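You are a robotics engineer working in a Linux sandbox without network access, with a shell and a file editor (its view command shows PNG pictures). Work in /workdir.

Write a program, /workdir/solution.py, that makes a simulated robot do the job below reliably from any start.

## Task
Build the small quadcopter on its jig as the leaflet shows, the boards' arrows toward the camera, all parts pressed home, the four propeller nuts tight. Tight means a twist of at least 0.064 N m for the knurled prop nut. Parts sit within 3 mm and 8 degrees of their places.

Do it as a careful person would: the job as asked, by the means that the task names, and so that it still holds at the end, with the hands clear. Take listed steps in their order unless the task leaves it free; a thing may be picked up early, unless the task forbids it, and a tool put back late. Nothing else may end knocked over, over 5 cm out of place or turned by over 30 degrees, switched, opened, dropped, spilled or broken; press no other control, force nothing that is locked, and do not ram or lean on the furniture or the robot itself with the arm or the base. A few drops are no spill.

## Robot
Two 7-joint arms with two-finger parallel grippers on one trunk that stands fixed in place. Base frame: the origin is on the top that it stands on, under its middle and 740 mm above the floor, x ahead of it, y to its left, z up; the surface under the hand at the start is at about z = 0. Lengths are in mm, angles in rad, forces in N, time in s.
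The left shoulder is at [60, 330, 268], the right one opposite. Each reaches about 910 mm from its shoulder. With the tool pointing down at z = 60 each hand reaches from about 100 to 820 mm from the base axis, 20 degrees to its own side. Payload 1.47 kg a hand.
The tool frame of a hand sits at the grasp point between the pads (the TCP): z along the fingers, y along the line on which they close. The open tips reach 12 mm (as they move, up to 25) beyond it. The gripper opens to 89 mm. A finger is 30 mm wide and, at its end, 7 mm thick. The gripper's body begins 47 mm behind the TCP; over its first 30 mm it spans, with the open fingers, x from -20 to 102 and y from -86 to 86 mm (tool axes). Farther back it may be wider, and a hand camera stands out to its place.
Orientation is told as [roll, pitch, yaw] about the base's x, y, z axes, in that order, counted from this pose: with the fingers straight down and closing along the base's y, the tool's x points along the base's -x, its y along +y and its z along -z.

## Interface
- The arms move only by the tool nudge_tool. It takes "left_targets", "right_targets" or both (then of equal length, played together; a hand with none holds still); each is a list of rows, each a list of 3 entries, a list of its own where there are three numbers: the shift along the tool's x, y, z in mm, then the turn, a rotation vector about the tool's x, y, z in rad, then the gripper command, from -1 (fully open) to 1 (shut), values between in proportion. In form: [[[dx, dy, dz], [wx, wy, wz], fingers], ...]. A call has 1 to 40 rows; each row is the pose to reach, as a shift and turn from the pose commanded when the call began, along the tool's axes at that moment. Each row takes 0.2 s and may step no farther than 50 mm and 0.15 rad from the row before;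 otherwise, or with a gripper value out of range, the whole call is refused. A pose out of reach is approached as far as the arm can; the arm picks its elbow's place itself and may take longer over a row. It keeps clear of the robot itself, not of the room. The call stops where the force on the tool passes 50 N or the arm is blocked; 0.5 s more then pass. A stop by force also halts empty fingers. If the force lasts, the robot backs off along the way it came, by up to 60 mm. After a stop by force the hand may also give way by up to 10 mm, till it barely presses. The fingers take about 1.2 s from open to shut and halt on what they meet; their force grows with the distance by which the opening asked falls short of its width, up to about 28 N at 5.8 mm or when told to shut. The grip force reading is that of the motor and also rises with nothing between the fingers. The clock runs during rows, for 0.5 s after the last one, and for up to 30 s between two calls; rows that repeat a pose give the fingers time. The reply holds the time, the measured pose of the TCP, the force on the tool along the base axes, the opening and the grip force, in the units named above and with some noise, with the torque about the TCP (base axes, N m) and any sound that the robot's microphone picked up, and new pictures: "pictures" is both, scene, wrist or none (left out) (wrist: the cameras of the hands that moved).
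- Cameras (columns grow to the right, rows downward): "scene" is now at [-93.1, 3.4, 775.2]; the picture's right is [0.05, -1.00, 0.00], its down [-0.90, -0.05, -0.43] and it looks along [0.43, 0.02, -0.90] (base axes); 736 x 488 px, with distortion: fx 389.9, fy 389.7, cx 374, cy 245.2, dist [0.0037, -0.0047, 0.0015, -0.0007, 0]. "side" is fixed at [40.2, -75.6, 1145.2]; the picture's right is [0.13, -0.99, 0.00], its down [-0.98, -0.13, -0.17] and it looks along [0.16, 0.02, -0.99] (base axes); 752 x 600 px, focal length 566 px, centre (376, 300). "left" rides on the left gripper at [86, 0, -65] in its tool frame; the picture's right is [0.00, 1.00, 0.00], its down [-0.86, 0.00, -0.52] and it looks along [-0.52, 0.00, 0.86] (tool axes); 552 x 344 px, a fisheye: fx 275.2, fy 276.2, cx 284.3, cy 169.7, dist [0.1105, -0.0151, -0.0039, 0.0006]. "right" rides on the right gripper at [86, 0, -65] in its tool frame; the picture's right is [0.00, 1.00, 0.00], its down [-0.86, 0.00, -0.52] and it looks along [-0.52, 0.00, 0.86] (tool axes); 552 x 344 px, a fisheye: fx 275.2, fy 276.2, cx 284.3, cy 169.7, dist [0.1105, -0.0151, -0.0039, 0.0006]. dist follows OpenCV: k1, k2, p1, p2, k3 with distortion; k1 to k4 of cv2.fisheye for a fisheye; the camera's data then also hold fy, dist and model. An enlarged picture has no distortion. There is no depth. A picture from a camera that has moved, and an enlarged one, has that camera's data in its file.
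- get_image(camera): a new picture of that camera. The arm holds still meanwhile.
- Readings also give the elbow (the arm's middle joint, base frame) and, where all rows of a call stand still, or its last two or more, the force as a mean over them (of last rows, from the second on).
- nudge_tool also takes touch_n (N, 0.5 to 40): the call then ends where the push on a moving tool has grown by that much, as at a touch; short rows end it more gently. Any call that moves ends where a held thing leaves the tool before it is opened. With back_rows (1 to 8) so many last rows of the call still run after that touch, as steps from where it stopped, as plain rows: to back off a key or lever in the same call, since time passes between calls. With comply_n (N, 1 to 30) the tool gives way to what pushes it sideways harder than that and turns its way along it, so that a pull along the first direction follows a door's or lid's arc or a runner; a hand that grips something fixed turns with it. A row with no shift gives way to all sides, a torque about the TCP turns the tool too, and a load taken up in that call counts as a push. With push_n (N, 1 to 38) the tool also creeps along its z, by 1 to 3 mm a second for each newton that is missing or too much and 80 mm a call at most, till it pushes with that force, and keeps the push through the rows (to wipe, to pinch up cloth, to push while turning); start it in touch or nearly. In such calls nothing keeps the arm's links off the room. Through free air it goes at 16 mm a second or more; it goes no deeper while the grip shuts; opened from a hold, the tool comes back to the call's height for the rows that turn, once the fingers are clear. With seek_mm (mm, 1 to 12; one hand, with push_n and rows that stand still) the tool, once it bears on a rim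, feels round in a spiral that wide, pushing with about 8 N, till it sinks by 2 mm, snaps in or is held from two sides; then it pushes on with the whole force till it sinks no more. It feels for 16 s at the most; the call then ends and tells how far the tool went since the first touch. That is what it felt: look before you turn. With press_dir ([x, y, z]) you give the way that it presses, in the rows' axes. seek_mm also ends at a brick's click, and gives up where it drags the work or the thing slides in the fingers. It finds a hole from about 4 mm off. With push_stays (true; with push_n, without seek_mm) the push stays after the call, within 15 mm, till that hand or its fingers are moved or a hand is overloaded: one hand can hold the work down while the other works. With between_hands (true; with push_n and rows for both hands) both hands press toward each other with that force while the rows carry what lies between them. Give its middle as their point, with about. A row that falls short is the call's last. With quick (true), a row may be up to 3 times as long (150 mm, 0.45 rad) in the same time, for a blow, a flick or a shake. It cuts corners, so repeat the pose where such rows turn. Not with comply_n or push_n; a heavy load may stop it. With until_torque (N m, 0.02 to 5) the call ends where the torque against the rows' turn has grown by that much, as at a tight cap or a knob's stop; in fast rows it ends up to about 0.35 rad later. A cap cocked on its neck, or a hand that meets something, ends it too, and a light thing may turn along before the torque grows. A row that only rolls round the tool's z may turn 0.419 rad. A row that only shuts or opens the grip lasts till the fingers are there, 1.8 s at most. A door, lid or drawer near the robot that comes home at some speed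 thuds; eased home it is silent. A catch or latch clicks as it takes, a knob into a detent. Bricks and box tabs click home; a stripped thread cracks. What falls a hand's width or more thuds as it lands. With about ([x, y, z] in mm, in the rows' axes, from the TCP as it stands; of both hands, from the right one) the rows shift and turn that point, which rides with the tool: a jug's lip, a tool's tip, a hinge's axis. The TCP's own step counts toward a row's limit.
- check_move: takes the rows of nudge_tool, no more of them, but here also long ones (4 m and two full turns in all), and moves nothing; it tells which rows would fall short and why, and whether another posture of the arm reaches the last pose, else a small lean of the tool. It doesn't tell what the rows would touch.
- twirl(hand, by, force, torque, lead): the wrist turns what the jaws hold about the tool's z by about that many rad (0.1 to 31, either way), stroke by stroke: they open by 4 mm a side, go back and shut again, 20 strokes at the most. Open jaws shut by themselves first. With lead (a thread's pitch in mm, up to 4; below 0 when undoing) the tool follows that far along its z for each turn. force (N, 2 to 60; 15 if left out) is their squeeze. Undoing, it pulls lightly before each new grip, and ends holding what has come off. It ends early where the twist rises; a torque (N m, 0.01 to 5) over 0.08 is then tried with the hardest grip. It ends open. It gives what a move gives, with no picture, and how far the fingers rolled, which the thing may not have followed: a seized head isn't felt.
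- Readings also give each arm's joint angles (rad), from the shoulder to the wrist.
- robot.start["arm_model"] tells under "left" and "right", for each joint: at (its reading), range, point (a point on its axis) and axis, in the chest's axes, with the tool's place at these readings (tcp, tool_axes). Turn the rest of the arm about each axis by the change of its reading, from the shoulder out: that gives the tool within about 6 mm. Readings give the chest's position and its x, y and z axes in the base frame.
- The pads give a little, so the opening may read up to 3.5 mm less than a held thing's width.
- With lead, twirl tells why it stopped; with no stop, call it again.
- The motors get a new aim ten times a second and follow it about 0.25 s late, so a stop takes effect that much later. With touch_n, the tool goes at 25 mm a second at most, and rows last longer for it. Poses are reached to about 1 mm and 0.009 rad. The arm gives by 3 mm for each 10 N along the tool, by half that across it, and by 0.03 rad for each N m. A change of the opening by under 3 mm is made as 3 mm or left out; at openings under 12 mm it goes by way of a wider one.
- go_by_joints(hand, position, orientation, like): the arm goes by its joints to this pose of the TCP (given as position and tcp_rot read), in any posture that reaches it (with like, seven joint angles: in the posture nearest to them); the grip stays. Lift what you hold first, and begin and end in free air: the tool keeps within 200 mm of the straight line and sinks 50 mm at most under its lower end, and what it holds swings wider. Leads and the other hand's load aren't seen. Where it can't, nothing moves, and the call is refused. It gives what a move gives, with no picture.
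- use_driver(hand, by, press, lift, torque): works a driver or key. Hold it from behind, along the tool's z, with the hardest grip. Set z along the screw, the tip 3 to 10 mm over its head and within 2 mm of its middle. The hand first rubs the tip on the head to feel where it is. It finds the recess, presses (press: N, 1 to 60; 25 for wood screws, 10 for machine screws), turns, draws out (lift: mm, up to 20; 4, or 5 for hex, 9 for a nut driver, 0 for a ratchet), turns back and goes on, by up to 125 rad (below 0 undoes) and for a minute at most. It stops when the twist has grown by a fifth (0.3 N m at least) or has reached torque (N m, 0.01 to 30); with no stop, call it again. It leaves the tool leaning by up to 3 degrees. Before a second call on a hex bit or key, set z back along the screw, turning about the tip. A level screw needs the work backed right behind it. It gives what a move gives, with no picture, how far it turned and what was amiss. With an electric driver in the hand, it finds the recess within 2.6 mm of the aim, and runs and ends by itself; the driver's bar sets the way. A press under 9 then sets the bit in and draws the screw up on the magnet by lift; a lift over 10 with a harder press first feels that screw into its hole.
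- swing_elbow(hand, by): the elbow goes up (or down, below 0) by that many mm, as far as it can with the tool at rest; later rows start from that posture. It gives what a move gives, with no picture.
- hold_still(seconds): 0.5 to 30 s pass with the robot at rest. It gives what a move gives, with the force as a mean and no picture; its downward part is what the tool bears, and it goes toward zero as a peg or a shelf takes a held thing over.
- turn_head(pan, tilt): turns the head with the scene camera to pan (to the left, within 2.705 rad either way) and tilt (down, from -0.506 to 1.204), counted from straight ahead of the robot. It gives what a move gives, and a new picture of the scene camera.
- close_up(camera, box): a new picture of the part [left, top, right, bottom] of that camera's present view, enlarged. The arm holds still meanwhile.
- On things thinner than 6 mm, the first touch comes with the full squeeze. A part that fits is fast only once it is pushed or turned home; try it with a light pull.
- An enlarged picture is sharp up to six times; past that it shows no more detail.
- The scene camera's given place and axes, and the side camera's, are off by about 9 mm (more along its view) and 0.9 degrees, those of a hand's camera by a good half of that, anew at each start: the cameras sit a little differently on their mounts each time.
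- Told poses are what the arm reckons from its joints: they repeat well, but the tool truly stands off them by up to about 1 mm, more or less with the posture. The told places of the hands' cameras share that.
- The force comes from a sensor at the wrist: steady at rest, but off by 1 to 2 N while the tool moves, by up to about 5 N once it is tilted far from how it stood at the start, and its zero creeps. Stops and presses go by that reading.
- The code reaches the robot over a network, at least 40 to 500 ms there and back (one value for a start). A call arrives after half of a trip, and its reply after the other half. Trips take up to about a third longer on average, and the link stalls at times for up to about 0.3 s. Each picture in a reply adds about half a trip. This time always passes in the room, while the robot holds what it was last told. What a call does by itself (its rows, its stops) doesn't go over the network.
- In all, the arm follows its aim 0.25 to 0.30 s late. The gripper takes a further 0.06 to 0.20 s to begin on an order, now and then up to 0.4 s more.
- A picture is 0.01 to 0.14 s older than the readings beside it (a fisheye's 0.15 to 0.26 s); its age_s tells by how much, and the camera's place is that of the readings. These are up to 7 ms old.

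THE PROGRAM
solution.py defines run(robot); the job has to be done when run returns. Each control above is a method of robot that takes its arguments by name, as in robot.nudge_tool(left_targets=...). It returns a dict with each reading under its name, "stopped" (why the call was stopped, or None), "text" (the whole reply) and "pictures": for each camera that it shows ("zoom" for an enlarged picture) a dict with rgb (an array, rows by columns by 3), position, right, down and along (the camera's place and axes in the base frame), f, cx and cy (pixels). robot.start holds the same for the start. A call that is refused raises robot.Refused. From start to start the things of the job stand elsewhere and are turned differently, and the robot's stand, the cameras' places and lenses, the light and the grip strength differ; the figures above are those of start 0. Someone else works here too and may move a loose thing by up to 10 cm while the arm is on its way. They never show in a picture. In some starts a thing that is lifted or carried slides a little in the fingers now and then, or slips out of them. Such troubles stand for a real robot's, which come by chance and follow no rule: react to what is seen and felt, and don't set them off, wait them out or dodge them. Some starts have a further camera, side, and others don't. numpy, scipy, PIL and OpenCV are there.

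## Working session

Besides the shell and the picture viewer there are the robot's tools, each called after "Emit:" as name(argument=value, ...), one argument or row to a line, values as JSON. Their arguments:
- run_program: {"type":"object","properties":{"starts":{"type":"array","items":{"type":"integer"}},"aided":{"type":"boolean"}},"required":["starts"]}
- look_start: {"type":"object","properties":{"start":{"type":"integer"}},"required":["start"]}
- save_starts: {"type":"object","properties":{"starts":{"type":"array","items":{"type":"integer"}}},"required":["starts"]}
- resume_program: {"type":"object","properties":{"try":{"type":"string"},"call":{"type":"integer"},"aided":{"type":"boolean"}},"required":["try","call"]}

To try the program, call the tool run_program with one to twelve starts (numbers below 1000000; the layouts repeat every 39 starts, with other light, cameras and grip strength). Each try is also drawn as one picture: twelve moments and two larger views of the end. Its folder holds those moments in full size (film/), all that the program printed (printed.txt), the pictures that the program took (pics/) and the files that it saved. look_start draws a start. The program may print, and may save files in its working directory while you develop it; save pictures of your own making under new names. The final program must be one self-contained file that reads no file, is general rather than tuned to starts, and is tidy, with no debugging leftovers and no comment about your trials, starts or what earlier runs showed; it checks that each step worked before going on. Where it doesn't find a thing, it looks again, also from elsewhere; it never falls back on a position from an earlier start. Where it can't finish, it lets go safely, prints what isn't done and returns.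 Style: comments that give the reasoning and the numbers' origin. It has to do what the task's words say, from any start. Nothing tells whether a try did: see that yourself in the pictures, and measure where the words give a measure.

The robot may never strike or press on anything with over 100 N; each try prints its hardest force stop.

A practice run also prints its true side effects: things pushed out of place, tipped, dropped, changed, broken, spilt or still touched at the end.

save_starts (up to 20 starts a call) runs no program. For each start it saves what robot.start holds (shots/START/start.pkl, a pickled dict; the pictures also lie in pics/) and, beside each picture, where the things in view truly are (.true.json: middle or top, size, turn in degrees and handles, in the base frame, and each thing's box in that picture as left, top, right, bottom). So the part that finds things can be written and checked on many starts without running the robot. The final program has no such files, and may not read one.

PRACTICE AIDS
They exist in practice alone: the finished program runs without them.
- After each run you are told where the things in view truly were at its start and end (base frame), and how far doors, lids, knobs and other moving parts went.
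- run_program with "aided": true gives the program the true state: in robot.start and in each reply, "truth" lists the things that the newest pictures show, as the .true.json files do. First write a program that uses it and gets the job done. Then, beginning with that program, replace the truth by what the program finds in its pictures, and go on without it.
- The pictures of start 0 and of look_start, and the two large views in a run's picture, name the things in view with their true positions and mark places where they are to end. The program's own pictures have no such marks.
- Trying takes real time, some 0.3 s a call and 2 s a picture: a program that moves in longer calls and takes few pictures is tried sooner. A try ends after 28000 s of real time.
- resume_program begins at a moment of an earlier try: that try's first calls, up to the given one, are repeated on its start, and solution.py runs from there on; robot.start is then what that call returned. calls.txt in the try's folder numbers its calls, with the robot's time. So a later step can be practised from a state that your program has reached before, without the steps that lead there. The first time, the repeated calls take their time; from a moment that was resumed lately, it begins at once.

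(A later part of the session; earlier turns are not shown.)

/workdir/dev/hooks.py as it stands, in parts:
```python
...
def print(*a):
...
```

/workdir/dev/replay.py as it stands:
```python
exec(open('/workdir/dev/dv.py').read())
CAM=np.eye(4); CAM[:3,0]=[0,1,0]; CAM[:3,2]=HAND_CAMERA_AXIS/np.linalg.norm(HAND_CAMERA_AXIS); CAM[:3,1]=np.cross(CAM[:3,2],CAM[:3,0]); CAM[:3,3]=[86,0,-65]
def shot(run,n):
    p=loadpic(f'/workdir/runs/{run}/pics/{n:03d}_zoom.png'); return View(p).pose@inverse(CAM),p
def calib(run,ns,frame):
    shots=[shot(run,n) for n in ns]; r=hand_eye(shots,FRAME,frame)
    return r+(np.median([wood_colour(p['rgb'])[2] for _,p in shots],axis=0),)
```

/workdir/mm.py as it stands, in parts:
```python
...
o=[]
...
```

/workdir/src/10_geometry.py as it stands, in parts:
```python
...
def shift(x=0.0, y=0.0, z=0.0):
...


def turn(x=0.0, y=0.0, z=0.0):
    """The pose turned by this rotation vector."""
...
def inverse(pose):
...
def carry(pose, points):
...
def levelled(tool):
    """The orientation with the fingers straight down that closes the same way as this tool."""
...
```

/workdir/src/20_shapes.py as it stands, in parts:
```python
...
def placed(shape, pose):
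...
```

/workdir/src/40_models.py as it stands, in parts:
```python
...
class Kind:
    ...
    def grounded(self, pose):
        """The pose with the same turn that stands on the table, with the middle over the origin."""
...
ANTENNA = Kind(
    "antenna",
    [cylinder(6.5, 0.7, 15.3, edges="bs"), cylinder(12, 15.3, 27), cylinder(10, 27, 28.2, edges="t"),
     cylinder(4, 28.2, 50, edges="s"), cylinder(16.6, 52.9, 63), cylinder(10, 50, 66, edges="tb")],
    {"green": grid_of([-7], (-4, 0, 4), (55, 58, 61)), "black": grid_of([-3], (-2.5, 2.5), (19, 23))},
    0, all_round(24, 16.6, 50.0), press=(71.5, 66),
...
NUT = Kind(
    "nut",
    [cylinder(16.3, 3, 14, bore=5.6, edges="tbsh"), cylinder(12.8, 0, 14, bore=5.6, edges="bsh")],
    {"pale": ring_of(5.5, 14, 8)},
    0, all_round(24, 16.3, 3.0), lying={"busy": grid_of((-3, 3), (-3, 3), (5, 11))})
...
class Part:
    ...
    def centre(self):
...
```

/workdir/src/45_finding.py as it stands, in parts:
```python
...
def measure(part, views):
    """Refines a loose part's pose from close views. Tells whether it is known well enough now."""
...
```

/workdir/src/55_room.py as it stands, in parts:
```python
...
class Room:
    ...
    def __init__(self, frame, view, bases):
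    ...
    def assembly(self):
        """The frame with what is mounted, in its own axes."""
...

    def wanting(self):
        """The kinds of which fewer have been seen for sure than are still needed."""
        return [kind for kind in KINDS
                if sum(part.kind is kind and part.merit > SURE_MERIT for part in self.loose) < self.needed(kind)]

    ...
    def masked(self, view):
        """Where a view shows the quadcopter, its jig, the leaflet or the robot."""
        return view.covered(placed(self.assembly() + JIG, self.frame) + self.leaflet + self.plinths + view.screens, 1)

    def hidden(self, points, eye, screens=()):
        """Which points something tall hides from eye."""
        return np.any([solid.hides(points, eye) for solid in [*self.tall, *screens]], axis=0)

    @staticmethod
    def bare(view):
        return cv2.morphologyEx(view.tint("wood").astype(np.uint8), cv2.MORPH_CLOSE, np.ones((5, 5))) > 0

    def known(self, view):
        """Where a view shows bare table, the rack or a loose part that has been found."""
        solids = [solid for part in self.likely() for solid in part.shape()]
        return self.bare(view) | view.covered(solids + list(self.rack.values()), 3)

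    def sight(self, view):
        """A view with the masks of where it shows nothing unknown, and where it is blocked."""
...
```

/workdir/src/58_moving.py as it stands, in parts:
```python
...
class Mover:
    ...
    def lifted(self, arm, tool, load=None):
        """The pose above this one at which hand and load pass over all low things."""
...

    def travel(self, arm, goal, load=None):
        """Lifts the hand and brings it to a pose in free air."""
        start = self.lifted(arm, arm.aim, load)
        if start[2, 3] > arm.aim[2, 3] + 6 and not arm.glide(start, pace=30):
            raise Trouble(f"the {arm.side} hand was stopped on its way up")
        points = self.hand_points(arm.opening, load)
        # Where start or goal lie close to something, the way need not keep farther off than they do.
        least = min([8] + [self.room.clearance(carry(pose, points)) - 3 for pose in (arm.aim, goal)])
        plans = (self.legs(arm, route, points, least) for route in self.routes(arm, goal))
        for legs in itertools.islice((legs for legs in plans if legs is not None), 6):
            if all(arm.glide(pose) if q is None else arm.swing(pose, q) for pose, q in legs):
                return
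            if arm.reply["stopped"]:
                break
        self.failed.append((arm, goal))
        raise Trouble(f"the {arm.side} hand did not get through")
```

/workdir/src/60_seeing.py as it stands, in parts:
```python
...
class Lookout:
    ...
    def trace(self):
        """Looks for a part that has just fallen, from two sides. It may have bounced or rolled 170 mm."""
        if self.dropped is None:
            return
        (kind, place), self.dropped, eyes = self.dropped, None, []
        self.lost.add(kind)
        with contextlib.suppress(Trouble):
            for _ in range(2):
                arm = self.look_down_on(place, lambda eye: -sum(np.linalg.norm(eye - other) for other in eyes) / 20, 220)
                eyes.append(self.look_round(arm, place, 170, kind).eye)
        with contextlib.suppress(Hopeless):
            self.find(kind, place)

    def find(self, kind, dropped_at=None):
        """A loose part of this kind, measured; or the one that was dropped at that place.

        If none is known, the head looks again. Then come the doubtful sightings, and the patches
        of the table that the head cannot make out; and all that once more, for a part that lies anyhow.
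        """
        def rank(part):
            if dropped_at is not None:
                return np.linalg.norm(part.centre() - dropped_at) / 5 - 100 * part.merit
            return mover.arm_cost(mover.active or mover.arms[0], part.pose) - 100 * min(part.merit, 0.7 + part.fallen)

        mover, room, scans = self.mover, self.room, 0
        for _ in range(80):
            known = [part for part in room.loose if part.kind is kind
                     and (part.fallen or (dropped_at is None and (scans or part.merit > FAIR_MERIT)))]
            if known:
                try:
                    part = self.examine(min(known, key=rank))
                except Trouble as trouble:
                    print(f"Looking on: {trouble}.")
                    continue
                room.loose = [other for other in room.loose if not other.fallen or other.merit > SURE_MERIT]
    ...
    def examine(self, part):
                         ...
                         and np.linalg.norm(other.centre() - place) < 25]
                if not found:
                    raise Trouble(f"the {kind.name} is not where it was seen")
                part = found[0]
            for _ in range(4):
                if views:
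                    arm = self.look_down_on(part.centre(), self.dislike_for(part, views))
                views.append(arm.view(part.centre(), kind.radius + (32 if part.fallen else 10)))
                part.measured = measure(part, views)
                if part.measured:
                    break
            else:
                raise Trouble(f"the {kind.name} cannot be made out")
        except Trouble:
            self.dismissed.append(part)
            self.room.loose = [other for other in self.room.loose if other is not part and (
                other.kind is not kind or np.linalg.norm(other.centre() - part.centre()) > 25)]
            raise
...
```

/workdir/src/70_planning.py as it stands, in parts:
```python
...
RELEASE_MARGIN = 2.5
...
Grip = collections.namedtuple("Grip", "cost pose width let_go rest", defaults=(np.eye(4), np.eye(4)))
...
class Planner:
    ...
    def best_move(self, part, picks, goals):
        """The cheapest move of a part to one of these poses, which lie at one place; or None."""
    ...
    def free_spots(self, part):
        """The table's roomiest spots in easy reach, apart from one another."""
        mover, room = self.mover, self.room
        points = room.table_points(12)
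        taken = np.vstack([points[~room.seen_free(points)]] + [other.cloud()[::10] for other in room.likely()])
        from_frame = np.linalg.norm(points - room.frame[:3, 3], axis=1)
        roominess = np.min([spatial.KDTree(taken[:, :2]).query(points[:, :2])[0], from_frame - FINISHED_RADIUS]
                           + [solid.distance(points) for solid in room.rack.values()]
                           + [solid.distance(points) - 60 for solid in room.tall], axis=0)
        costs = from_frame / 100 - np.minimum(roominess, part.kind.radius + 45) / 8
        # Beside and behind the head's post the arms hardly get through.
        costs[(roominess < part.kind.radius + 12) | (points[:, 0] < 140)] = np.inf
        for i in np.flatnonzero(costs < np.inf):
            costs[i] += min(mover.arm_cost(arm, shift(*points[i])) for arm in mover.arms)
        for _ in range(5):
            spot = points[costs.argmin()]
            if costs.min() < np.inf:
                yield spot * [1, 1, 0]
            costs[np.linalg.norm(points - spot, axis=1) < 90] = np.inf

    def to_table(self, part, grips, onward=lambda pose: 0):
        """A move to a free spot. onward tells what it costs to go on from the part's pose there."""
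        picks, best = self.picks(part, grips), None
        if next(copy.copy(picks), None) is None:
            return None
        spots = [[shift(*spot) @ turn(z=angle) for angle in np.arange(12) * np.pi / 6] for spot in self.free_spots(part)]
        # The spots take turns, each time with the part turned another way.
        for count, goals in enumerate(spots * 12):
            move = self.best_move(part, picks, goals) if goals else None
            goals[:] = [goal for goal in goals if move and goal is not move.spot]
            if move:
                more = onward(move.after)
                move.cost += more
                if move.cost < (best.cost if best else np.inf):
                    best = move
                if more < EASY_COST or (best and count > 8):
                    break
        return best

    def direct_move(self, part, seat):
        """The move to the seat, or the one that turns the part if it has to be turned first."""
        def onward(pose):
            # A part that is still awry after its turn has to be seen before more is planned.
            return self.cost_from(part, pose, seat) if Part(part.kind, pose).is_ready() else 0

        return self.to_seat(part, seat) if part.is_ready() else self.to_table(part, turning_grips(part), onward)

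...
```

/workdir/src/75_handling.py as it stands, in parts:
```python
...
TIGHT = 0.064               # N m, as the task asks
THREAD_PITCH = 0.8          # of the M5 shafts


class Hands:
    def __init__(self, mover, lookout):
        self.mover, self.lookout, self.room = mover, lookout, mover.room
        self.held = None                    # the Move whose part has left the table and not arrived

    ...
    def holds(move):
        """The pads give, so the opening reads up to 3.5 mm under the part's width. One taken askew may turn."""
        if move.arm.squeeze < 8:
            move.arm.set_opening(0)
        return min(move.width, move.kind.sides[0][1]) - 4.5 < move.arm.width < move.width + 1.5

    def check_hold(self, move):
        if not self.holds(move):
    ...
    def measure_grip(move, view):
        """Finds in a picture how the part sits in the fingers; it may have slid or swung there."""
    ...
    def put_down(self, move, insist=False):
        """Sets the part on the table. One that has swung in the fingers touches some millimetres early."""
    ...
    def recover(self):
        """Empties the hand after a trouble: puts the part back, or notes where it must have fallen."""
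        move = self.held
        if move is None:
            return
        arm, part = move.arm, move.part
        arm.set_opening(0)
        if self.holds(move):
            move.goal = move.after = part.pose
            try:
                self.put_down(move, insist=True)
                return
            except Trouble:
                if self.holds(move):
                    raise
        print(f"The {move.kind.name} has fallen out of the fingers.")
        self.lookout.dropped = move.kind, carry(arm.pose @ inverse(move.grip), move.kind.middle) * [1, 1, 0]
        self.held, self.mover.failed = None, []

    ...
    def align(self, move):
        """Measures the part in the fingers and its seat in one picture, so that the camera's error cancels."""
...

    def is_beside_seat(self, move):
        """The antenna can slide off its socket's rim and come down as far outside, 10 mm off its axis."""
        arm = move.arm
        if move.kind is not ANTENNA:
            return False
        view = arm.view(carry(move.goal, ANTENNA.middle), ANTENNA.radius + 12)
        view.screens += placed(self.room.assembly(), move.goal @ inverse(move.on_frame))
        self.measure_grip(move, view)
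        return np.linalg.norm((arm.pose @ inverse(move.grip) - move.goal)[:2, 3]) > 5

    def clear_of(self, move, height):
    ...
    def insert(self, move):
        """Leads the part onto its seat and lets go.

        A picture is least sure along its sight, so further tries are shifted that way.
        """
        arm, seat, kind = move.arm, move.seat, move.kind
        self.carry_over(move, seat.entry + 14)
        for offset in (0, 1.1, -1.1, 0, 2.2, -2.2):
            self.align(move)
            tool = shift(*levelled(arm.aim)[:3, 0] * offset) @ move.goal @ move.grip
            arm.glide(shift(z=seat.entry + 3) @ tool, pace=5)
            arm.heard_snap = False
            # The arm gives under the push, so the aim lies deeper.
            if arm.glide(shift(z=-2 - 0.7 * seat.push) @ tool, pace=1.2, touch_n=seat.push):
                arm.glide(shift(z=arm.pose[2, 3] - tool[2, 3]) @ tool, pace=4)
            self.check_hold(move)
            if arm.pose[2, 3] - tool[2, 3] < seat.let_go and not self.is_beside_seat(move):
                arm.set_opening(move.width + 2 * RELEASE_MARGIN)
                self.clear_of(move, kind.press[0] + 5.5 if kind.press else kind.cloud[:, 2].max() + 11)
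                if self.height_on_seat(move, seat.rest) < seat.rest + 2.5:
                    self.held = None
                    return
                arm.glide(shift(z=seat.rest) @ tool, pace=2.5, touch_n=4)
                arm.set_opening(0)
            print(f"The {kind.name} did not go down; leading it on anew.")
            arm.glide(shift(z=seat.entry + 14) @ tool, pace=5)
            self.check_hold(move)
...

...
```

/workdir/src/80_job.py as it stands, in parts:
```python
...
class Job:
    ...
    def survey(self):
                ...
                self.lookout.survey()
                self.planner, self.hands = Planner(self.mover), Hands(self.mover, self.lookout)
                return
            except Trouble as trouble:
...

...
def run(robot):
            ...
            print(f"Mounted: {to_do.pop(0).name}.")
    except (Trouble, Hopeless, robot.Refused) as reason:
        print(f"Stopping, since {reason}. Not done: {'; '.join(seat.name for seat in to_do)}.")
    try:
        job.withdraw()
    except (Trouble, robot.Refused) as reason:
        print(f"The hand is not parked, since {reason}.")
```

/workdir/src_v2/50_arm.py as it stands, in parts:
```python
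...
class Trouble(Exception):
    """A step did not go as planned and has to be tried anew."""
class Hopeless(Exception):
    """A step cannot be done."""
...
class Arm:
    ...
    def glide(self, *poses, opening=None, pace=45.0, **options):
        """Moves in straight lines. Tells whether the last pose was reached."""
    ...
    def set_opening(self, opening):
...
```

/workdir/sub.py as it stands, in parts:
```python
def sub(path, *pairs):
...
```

View /workdir/v/a.png

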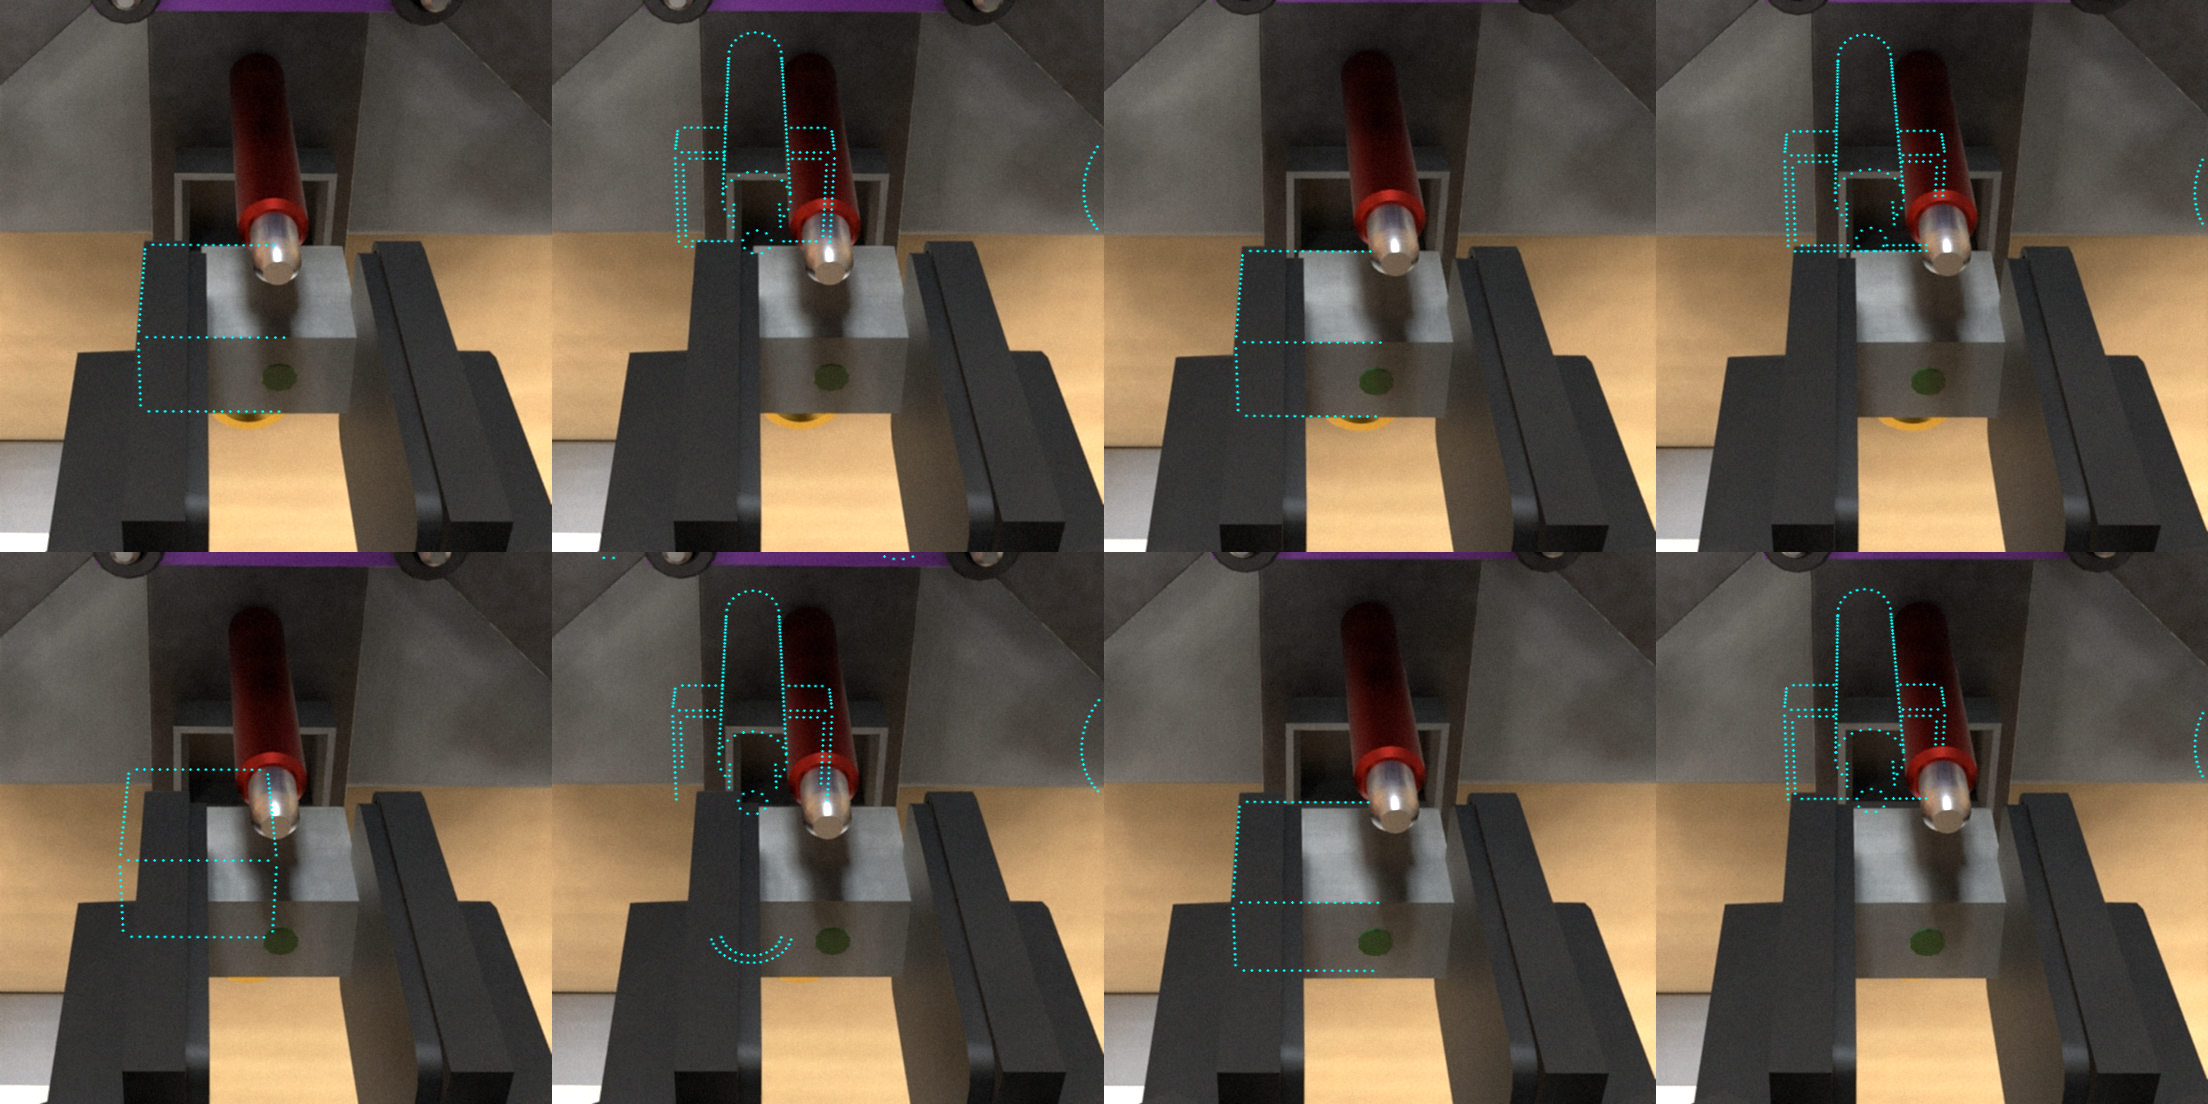

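```bash
cd /workdir && export OMP_NUM_THREADS=1 OPENBLAS_NUM_THREADS=1; python3 t_tmp.py 0
```

```text
[ -5.27 -10.17  -1.75   0.     0.    -0.01] [344.27 113.82  21.4 ] 167.58590697624203
[-6.3  -0.34 -5.3   0.   -0.   -0.  ] [344.96 113.3   21.4 ] 167.68465243677275
0 352 grip 0.53 [ 0.32  0.3  -0.  ]  seat 0.48[-0.8 -0. ] 0.40[-0.2  0. ] 0.39[-0.8  1.1] 0.26[0.8 0.9] 0.62[ 0.7 -1.1] 0.83[-0.8 -1. ] 0.86[-0.7 -1. ]
0 356 grip 0.56 [ 0.25  0.29 -0.  ]  seat 0.52[-0.3 -0.1] 0.50[-0.2 -0.1] 0.39[-0.2  0.9] 0.34[0.8 0.9] 0.67[ 0.  -1.2] 0.88[-0.5 -1.1] 0.91[-0.3 -1.1]
0 360 grip 0.6 [ 0.3  0.3 -0. ]  seat 0.45[-0.8 -0.4] 0.53[-0.7  0.2] 0.42[-0.6  1.2] 0.38[1.  0.3] 0.56[ 0.6 -0.9] 0.92[-0.6 -0.8] 0.92[-0.6 -0.8]
0 365 grip 0.67 [ 0.39  0.31 -0.  ]  seat 0.47[-0.4 -0.1] 0.49[-0.4 -0.1] 0.43[-0.5  1. ] 0.36[0.5 0.9] 0.68[ 0.6 -1.2] 0.93[-0.5 -1.2] 0.91[-0.4 -1.2]
0 369 grip 0.56 [ 0.3   0.27 -0.  ]  seat 0.34[-0.1 -0.2] 0.35[ 0.2 -0.2] 0.41[-0.7  0.9] 0.32[0.5 0.8] 0.63[ 0.2 -1.3] 0.60[-1.6 -1. ] 0.88[-0.9 -1.2]
0 373 grip 0.62 [ 0.31  0.32 -0.  ]  seat 0.52[-0.8 -0. ] 0.40[-0.2 -0. ] 0.38[-0.8  1. ] 0.31[0.7 0.9] 0.78[-0.1 -1.1] 0.89[-0.8 -1. ] 0.88[-0.6 -1. ]
0 405 grip 0.76 [-1.58  0.45 -0.  ]  seat 0.45[-0.9 -0.3] 0.44[-0.6  0.1] 0.39[-0.7  1.2] 0.23[1.  0.6] 0.52[ 0.3 -1. ] 0.72[-0.6 -0.9] 0.85[-0.6 -0.9]
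0 409 grip 0.78 [-1.66  0.34 -0.  ]  seat 0.49[-0.1  0. ] 0.51[-0.1  0. ] 0.35[-0.8  1.1] 0.29[0.8 1. ] 0.82[-0.1 -1. ] 0.71[-0.6 -1. ] 0.86[-0.2 -1. ]
1 352 grip 0.53 [-4.13  2.05 -0.  ]  seat 0.11[ 0.1 -0.5] 0.07[ 0.1 -0.2] 0.20[-0.5  1.4] 0.08[0.9 1. ] 0.14[ 0.5 -1. ] 0.11[-0.8 -0.7] 0.22[0.2 1.6]
```

View /workdir/v/a.png

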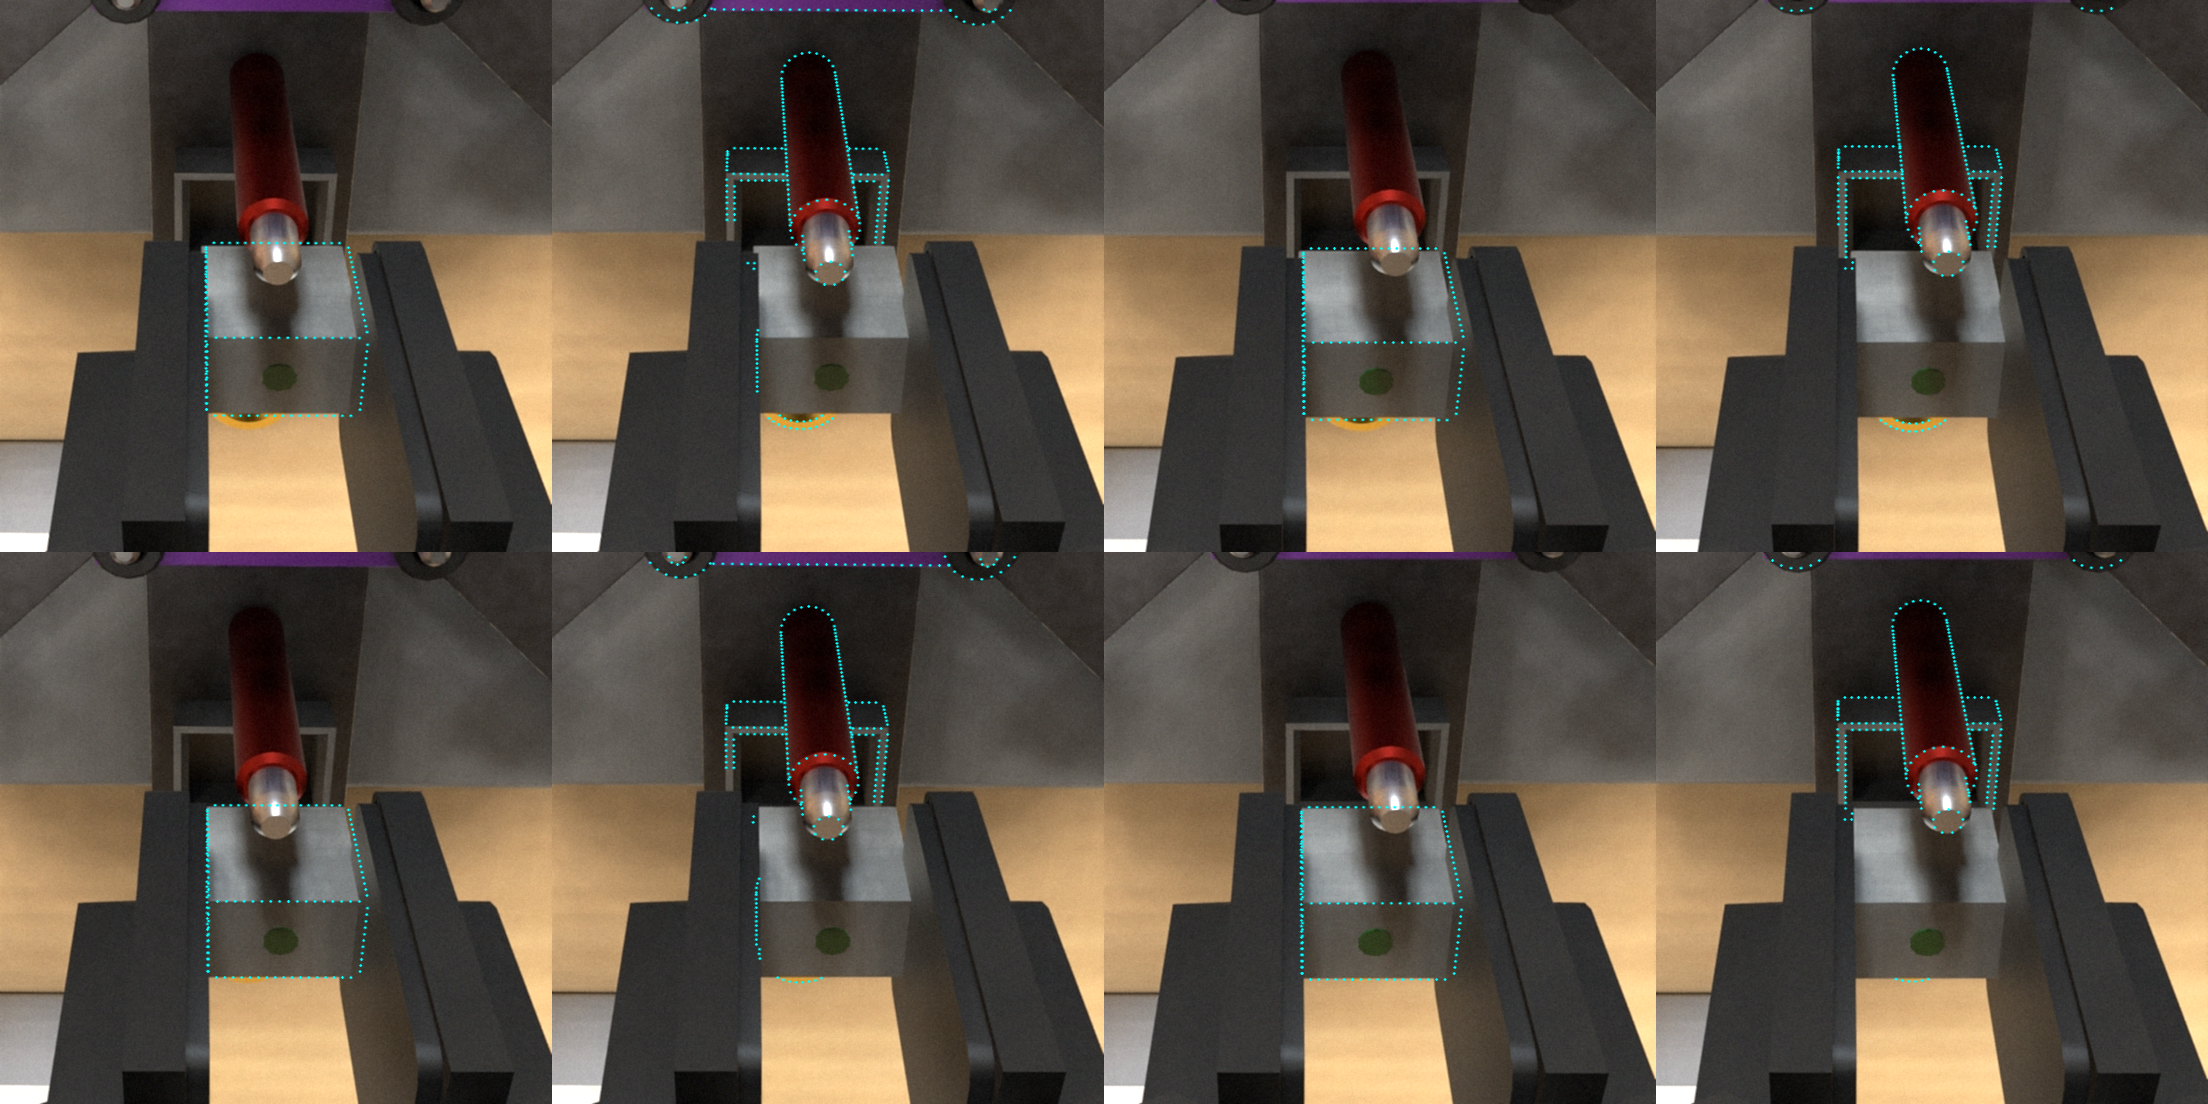

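```bash
cd /workdir && python3 - <<'E'
import glob,os
r='034_start80'
calls=[l.split() for l in open(f'runs/{r}/calls.txt')]
cu=[c for c in calls if c[-1] in('close_up','turn_head')]
fs=sorted((os.path.basename(f) for f in glob.glob(f'runs/{r}/pics/*.png') if not os.path.basename(f).startswith('000')),key=lambda f:int(f.split('_')[0]))
print(' '.join(f"{c[0]}@{float(c[1]):.0f}={f.split('_')[0]}" for c,f in zip(cu,fs) if 3150<float(c[1])<3700))
E
python3 mm.py 034_start80 1260 1460 200 10
```

```text
1163@3152=1225 1168@3162=1230 1180@3184=1242 1181@3186=1243 1183@3189=1245 1196@3201=1258 1204@3217=1267 1212@3231=1275 1213@3232=1276 1215@3239=1278 1222@3249=1285 1232@3269=1295 1235@3278=1298 1238@3283=1301 1249@3306=1312 1250@3307=1313 1255@3313=1318 1263@3334=1326 1268@3346=1331 1281@3372=1344 1282@3372=1345 1287@3379=1350 1290@3383=1353 1294@3390=1358 1295@3391=1359 1296@3392=1360 1297@3392=1361 1298@3393=1362 1299@3393=1363 1300@3394=1364 1301@3394=1365 1302@3395=1366 1305@3408=1369 1307@3411=1371 1309@3415=1373 1311@3418=1375 1313@3421=1377 1316@3427=1380 1320@3435=1384 1322@3438=1386 1323@3439=1387 1326@3445=1390 1331@3456=1395 1343@3483=1407 1352@3499=1416 1354@3503=1418 1355@3504=1419 1356@3504=1420 1357@3505=1421 1358@3505=1422 1359@3506=1423 1360@3506=1424 1361@3507=1425 1362@3508=1426 1366@3524=1430 1368@3527=1432 1370@3531=1434 1372@3534=1436 1374@3539=1438 1376@3542=1440 1378@3544=1442 1381@3549=1445 1386@3560=1450 1388@3563=1452 1389@3564=1453 1394@3578=1459 1403@3598=1468 1411@3612=1476 1412@3613=1477 1417@3619=1482 1425@3635=1490 1429@3643=1494 1444@3670=1509 1445@3671=1510 1446@3672=1511 1447@3672=1512 1448@3673=1513 1449@3673=1514 1450@3674=1515 1451@3674=1516 1452@3675=1517 1455@3688=1520 1457@3691=1522 1459@3694=1524 1461@3698=1526
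60
```

View /workdir/v/mm.png

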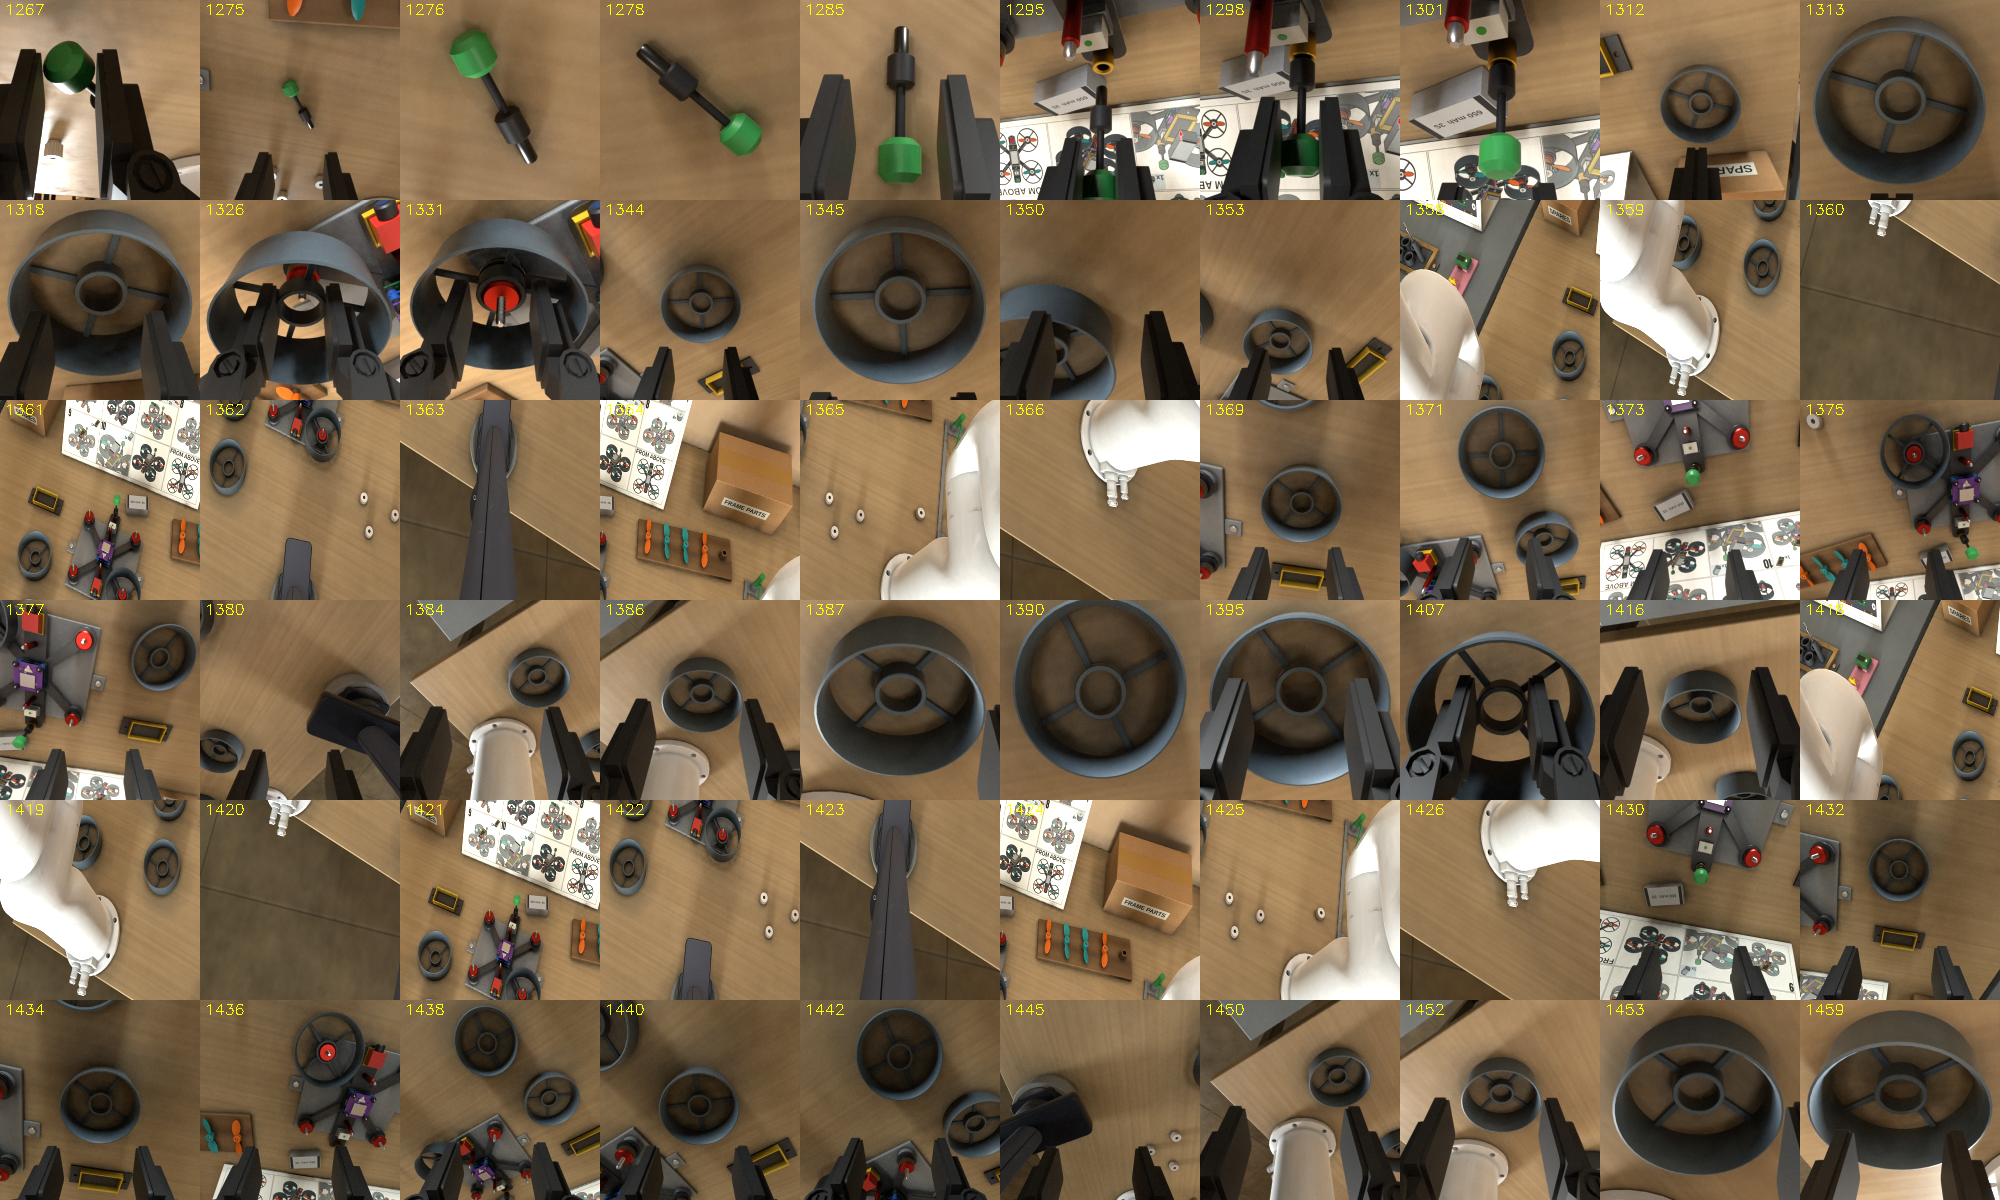

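```bash
cd /workdir && cp -r src src_v3 && cat > t_tmp.py <<'E'
import sys; sys.path.insert(0,'/workdir')
from sub import sub
sub('75_handling.py',
('''THREAD_PITCH = 0.8          # of the M5 shafts
''','''THREAD_PITCH = 0.8          # of the M5 shafts
# Shifts along the tool's x and y for one try after another at a seat. A picture is least sure
# along its sight, which is x; and the pads hide the part's sides.
SEAT_TRIES = (0, 0), (1.1, 0), (-1.1, 0), (0, 0.9), (0, -0.9), (2.2, 0), (-2.2, 0)
'''),
('''    def __init__(self, mover, lookout):
        self.mover, self.lookout, self.room = mover, lookout, mover.room
''','''    def __init__(self, mover, lookout, planner):
        self.mover, self.lookout, self.planner, self.room = mover, lookout, planner, mover.room
'''),
('''        """Empties the hand after a trouble: puts the part back, or notes where it must have fallen."""
        move = self.held
        if move is None:
            return
        arm, part = move.arm, move.part
        arm.set_opening(0)
        if self.holds(move):
            move.goal = move.after = part.pose
            try:
                self.put_down(move, insist=True)
                return
            except Trouble:
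                if self.holds(move):
                    raise
        print(f"The {move.kind.name} has fallen out of the fingers.")
''','''        """Empties the hand after a trouble: sets the part down, or notes where it must have fallen."""
        move = self.held
        if move is None:
            return
        arm, refuges = move.arm, self.planner.refuges(move)
        arm.set_opening(0)
        while self.holds(move):
            move.goal = move.after = next(refuges, None)
            if move.goal is None:
                raise Hopeless(f"the {move.kind.name} cannot be set down")
            with contextlib.suppress(Trouble):
                self.put_down(move, insist=True)
                return
        # The fingers may have shut on the frame's pins instead, and must not lift it.
        arm.set_opening(move.width + 2 * RELEASE_MARGIN)
        print(f"The {move.kind.name} has fallen out of the fingers.")
'''),
('''    def is_beside_seat(self, move):
        """The antenna can slide off its socket's rim and come down as far outside, 10 mm off its axis."""
        arm = move.arm
        if move.kind is not ANTENNA:
            return False
        view = arm.view(carry(move.goal, ANTENNA.middle), ANTENNA.radius + 12)
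        view.screens += placed(self.room.assembly(), move.goal @ inverse(move.on_frame))
        self.measure_grip(move, view)
        return np.linalg.norm((arm.pose @ inverse(move.grip) - move.goal)[:2, 3]) > 5
''','''    def is_down(self, move, height):
        """Whether the part may be let go, now that the hand has stopped that high above its goal.

        The antenna can slide off its socket's rim and come down as far outside, 10 mm off its axis.
        A nut that has slid in the fingers may stand that much higher, on the tip of its shaft.
        """
        arm, kind, spare = move.arm, move.kind, move.seat.let_go - height
        if spare < 0 or kind not in (ANTENNA, NUT):
            return spare >= 0
        view = arm.view(carry(move.goal, kind.middle), kind.radius + 12)
        view.screens += placed(self.room.assembly(), move.goal @ inverse(move.on_frame))
        self.measure_grip(move, view)
        if kind is NUT:
            return np.linalg.norm((inverse(move.grip) - inverse(move.taken))[:3, 3]) < spare
        return np.linalg.norm((arm.pose @ inverse(move.grip) - move.goal)[:2, 3]) < 5
'''),
('''        """Leads the part onto its seat and lets go.

        A picture is least sure along its sight, so further tries are shifted that way.
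        """
''','''        """Leads the part onto its seat and lets go."""
'''),
('''        for offset in (0, 1.1, -1.1, 0, 2.2, -2.2):
            self.align(move)
            tool = shift(*levelled(arm.aim)[:3, 0] * offset) @ move.goal @ move.grip
''','''        for offset in SEAT_TRIES:
            self.align(move)
            tool = shift(*levelled(arm.aim)[:3, :2] @ offset) @ move.goal @ move.grip
'''),
('''            if arm.glide(shift(z=-2 - 0.7 * seat.push) @ tool, pace=1.2, touch_n=seat.push):
                arm.glide(shift(z=arm.pose[2, 3] - tool[2, 3]) @ tool, pace=4)
            self.check_hold(move)
            if arm.pose[2, 3] - tool[2, 3] < seat.let_go and not self.is_beside_seat(move):
''','''            if self.holds(move) and arm.glide(shift(z=-2 - 0.7 * seat.push) @ tool, pace=1.2, touch_n=seat.push):
                arm.glide(shift(z=arm.pose[2, 3] - tool[2, 3]) @ tool, pace=4)
            # A part that has left the fingers here may well have dropped onto its seat.
            if not self.holds(move) or self.is_down(move, arm.pose[2, 3] - tool[2, 3]):
'''),
('''                arm.set_opening(0)
            print(f"The {kind.name} did not go down; leading it on anew.")
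''','''                arm.set_opening(0)
                self.check_hold(move)
            print(f"The {kind.name} did not go down; leading it on anew.")
'''))
sub('70_planning.py',
('''        """The table's roomiest spots in easy reach, apart from one another."""''','''        """The table's roomiest spots in easy reach, apart from one another; each as twelve level poses."""'''),
('''                yield spot * [1, 1, 0]
''','''                yield [shift(*spot[:2]) @ turn(z=angle) for angle in np.arange(12) * np.pi / 6]
'''),
('''        spots = [[shift(*spot) @ turn(z=angle) for angle in np.arange(12) * np.pi / 6] for spot in self.free_spots(part)]
        # The spots take turns, each time with the part turned another way.
        for count, goals in enumerate(spots * 12):
''','''        # The spots take turns, each time with the part turned another way.
        for count, goals in enumerate(list(self.free_spots(part)) * 12):
'''),
('''    def direct_move(self, part, seat):
''','''    def refuges(self, move):
        """Poses at which a part that is in the fingers can be set down: where it lay, then on free spots."""
        yield move.part.pose
        as_it_lay = move.kind.grounded(move.part.pose)
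        picks = [(0, move.arm, Grip(0, move.grip, move.width, as_it_lay, as_it_lay), move.margin)]
        moves = (self.best_move(move.part, picks, goals) for goals in self.free_spots(move.part))
        yield from (other.goal for other in moves if other)

    def direct_move(self, part, seat):
'''))
sub('58_moving.py',
('''    def travel(self, arm, goal, load=None):
        """Lifts the hand and brings it to a pose in free air."""
        start = self.lifted(arm, arm.aim, load)
        if start[2, 3] > arm.aim[2, 3] + 6 and not arm.glide(start, pace=30):
            raise Trouble(f"the {arm.side} hand was stopped on its way up")
''','''    def lift(self, arm, load):
        """Lifts the hand over all low things. Close by the robot's body that may take more than one go."""
        for _ in range(3):
            pose = self.lifted(arm, arm.aim, load)
            if pose[2, 3] < arm.aim[2, 3] + 6 or arm.glide(pose, pace=30):
                return
            if arm.reply["stopped"]:
                break
        raise Trouble(f"the {arm.side} hand was stopped on its way up")

    def travel(self, arm, goal, load=None):
        """Lifts the hand and brings it to a pose in free air."""
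        self.lift(arm, load)
'''),
('''    @staticmethod
    def parking(arm):
''','''    def clock(self):
        return max(arm.reply["time_s"] for arm in self.arms)

    @staticmethod
    def parking(arm):
'''))
sub('55_room.py',
('''    def wanting(self):
''','''    def is_mounted(self, part):
        """Whether a sighting is really one of the mounted parts."""
        return any(np.linalg.norm(carry(self.frame, other.centre()) - part.centre()) < 0.7 * part.kind.radius
                   for other in self.mounted if other.kind is part.kind)

    def wanting(self):
'''))
sub('60_seeing.py',
('''            self.find(kind, place)
''','''            self.find(kind, place, patience=300)
'''),
('''    def find(self, kind, dropped_at=None):
        """A loose part of this kind, measured; or the one that was dropped at that place.
''','''    def find(self, kind, dropped_at=None, patience=700):
        """A loose part of this kind, measured; or the one that was dropped at that place.
'''),
('''        of the table that the head cannot make out; and all that once more, for a part that lies anyhow.
''','''        of the table that the head cannot make out; and all that once more, for a part that lies anyhow.
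        The search ends after patience seconds; a close look takes up to 40.
'''),
('''        mover, room, scans = self.mover, self.room, 0
        for _ in range(80):
''','''        mover, room, scans, began = self.mover, self.room, 0, self.mover.clock()
        while mover.clock() < began + patience:
'''),
('''                part.measured = measure(part, views)
''','''                part.measured = measure(part, views) and not self.room.is_mounted(part)
'''))
sub('80_job.py',
('''                self.planner, self.hands = Planner(self.mover), Hands(self.mover, self.lookout)
''','''                self.planner = Planner(self.mover)
                self.hands = Hands(self.mover, self.lookout, self.planner)
'''),
('''    except (Trouble, robot.Refused) as reason:
        print(f"The hand''','''    except (Trouble, Hopeless, robot.Refused) as reason:
        print(f"The hand'''))
E
python3 t_tmp.py && ./build.sh && echo ok; grep -n "def shift\|def levelled\|def carry" -A7 src/10_geometry.py
```

```text
ok
21:def shift(x=0.0, y=0.0, z=0.0):
22-    pose = np.eye(4)
23-    pose[:3, 3] = x, y, z
24-    return pose
25-
26-
27-def turn(x=0.0, y=0.0, z=0.0):
28-    """The pose turned by this rotation vector."""
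--
41:def carry(pose, points):
42-    return np.asarray(points, float) @ pose[:3, :3].T + pose[:3, 3]
43-
44-
45-def as_pose(step):
46-    """Six numbers (shift, rotation vector) as a pose."""
47-    return shift(*step[:3]) @ turn(*step[3:])
48-
--
68:def levelled(tool):
69-    """The orientation with the fingers straight down that closes the same way as this tool."""
70-    return turn(z=np.arctan2(-tool[0, 1], tool[1, 1])) @ FINGERS_DOWN
71-
72-
73-def wrap(angle, period=2 * np.pi):
74-    return (angle + period / 2) % period - period / 2
75-
```

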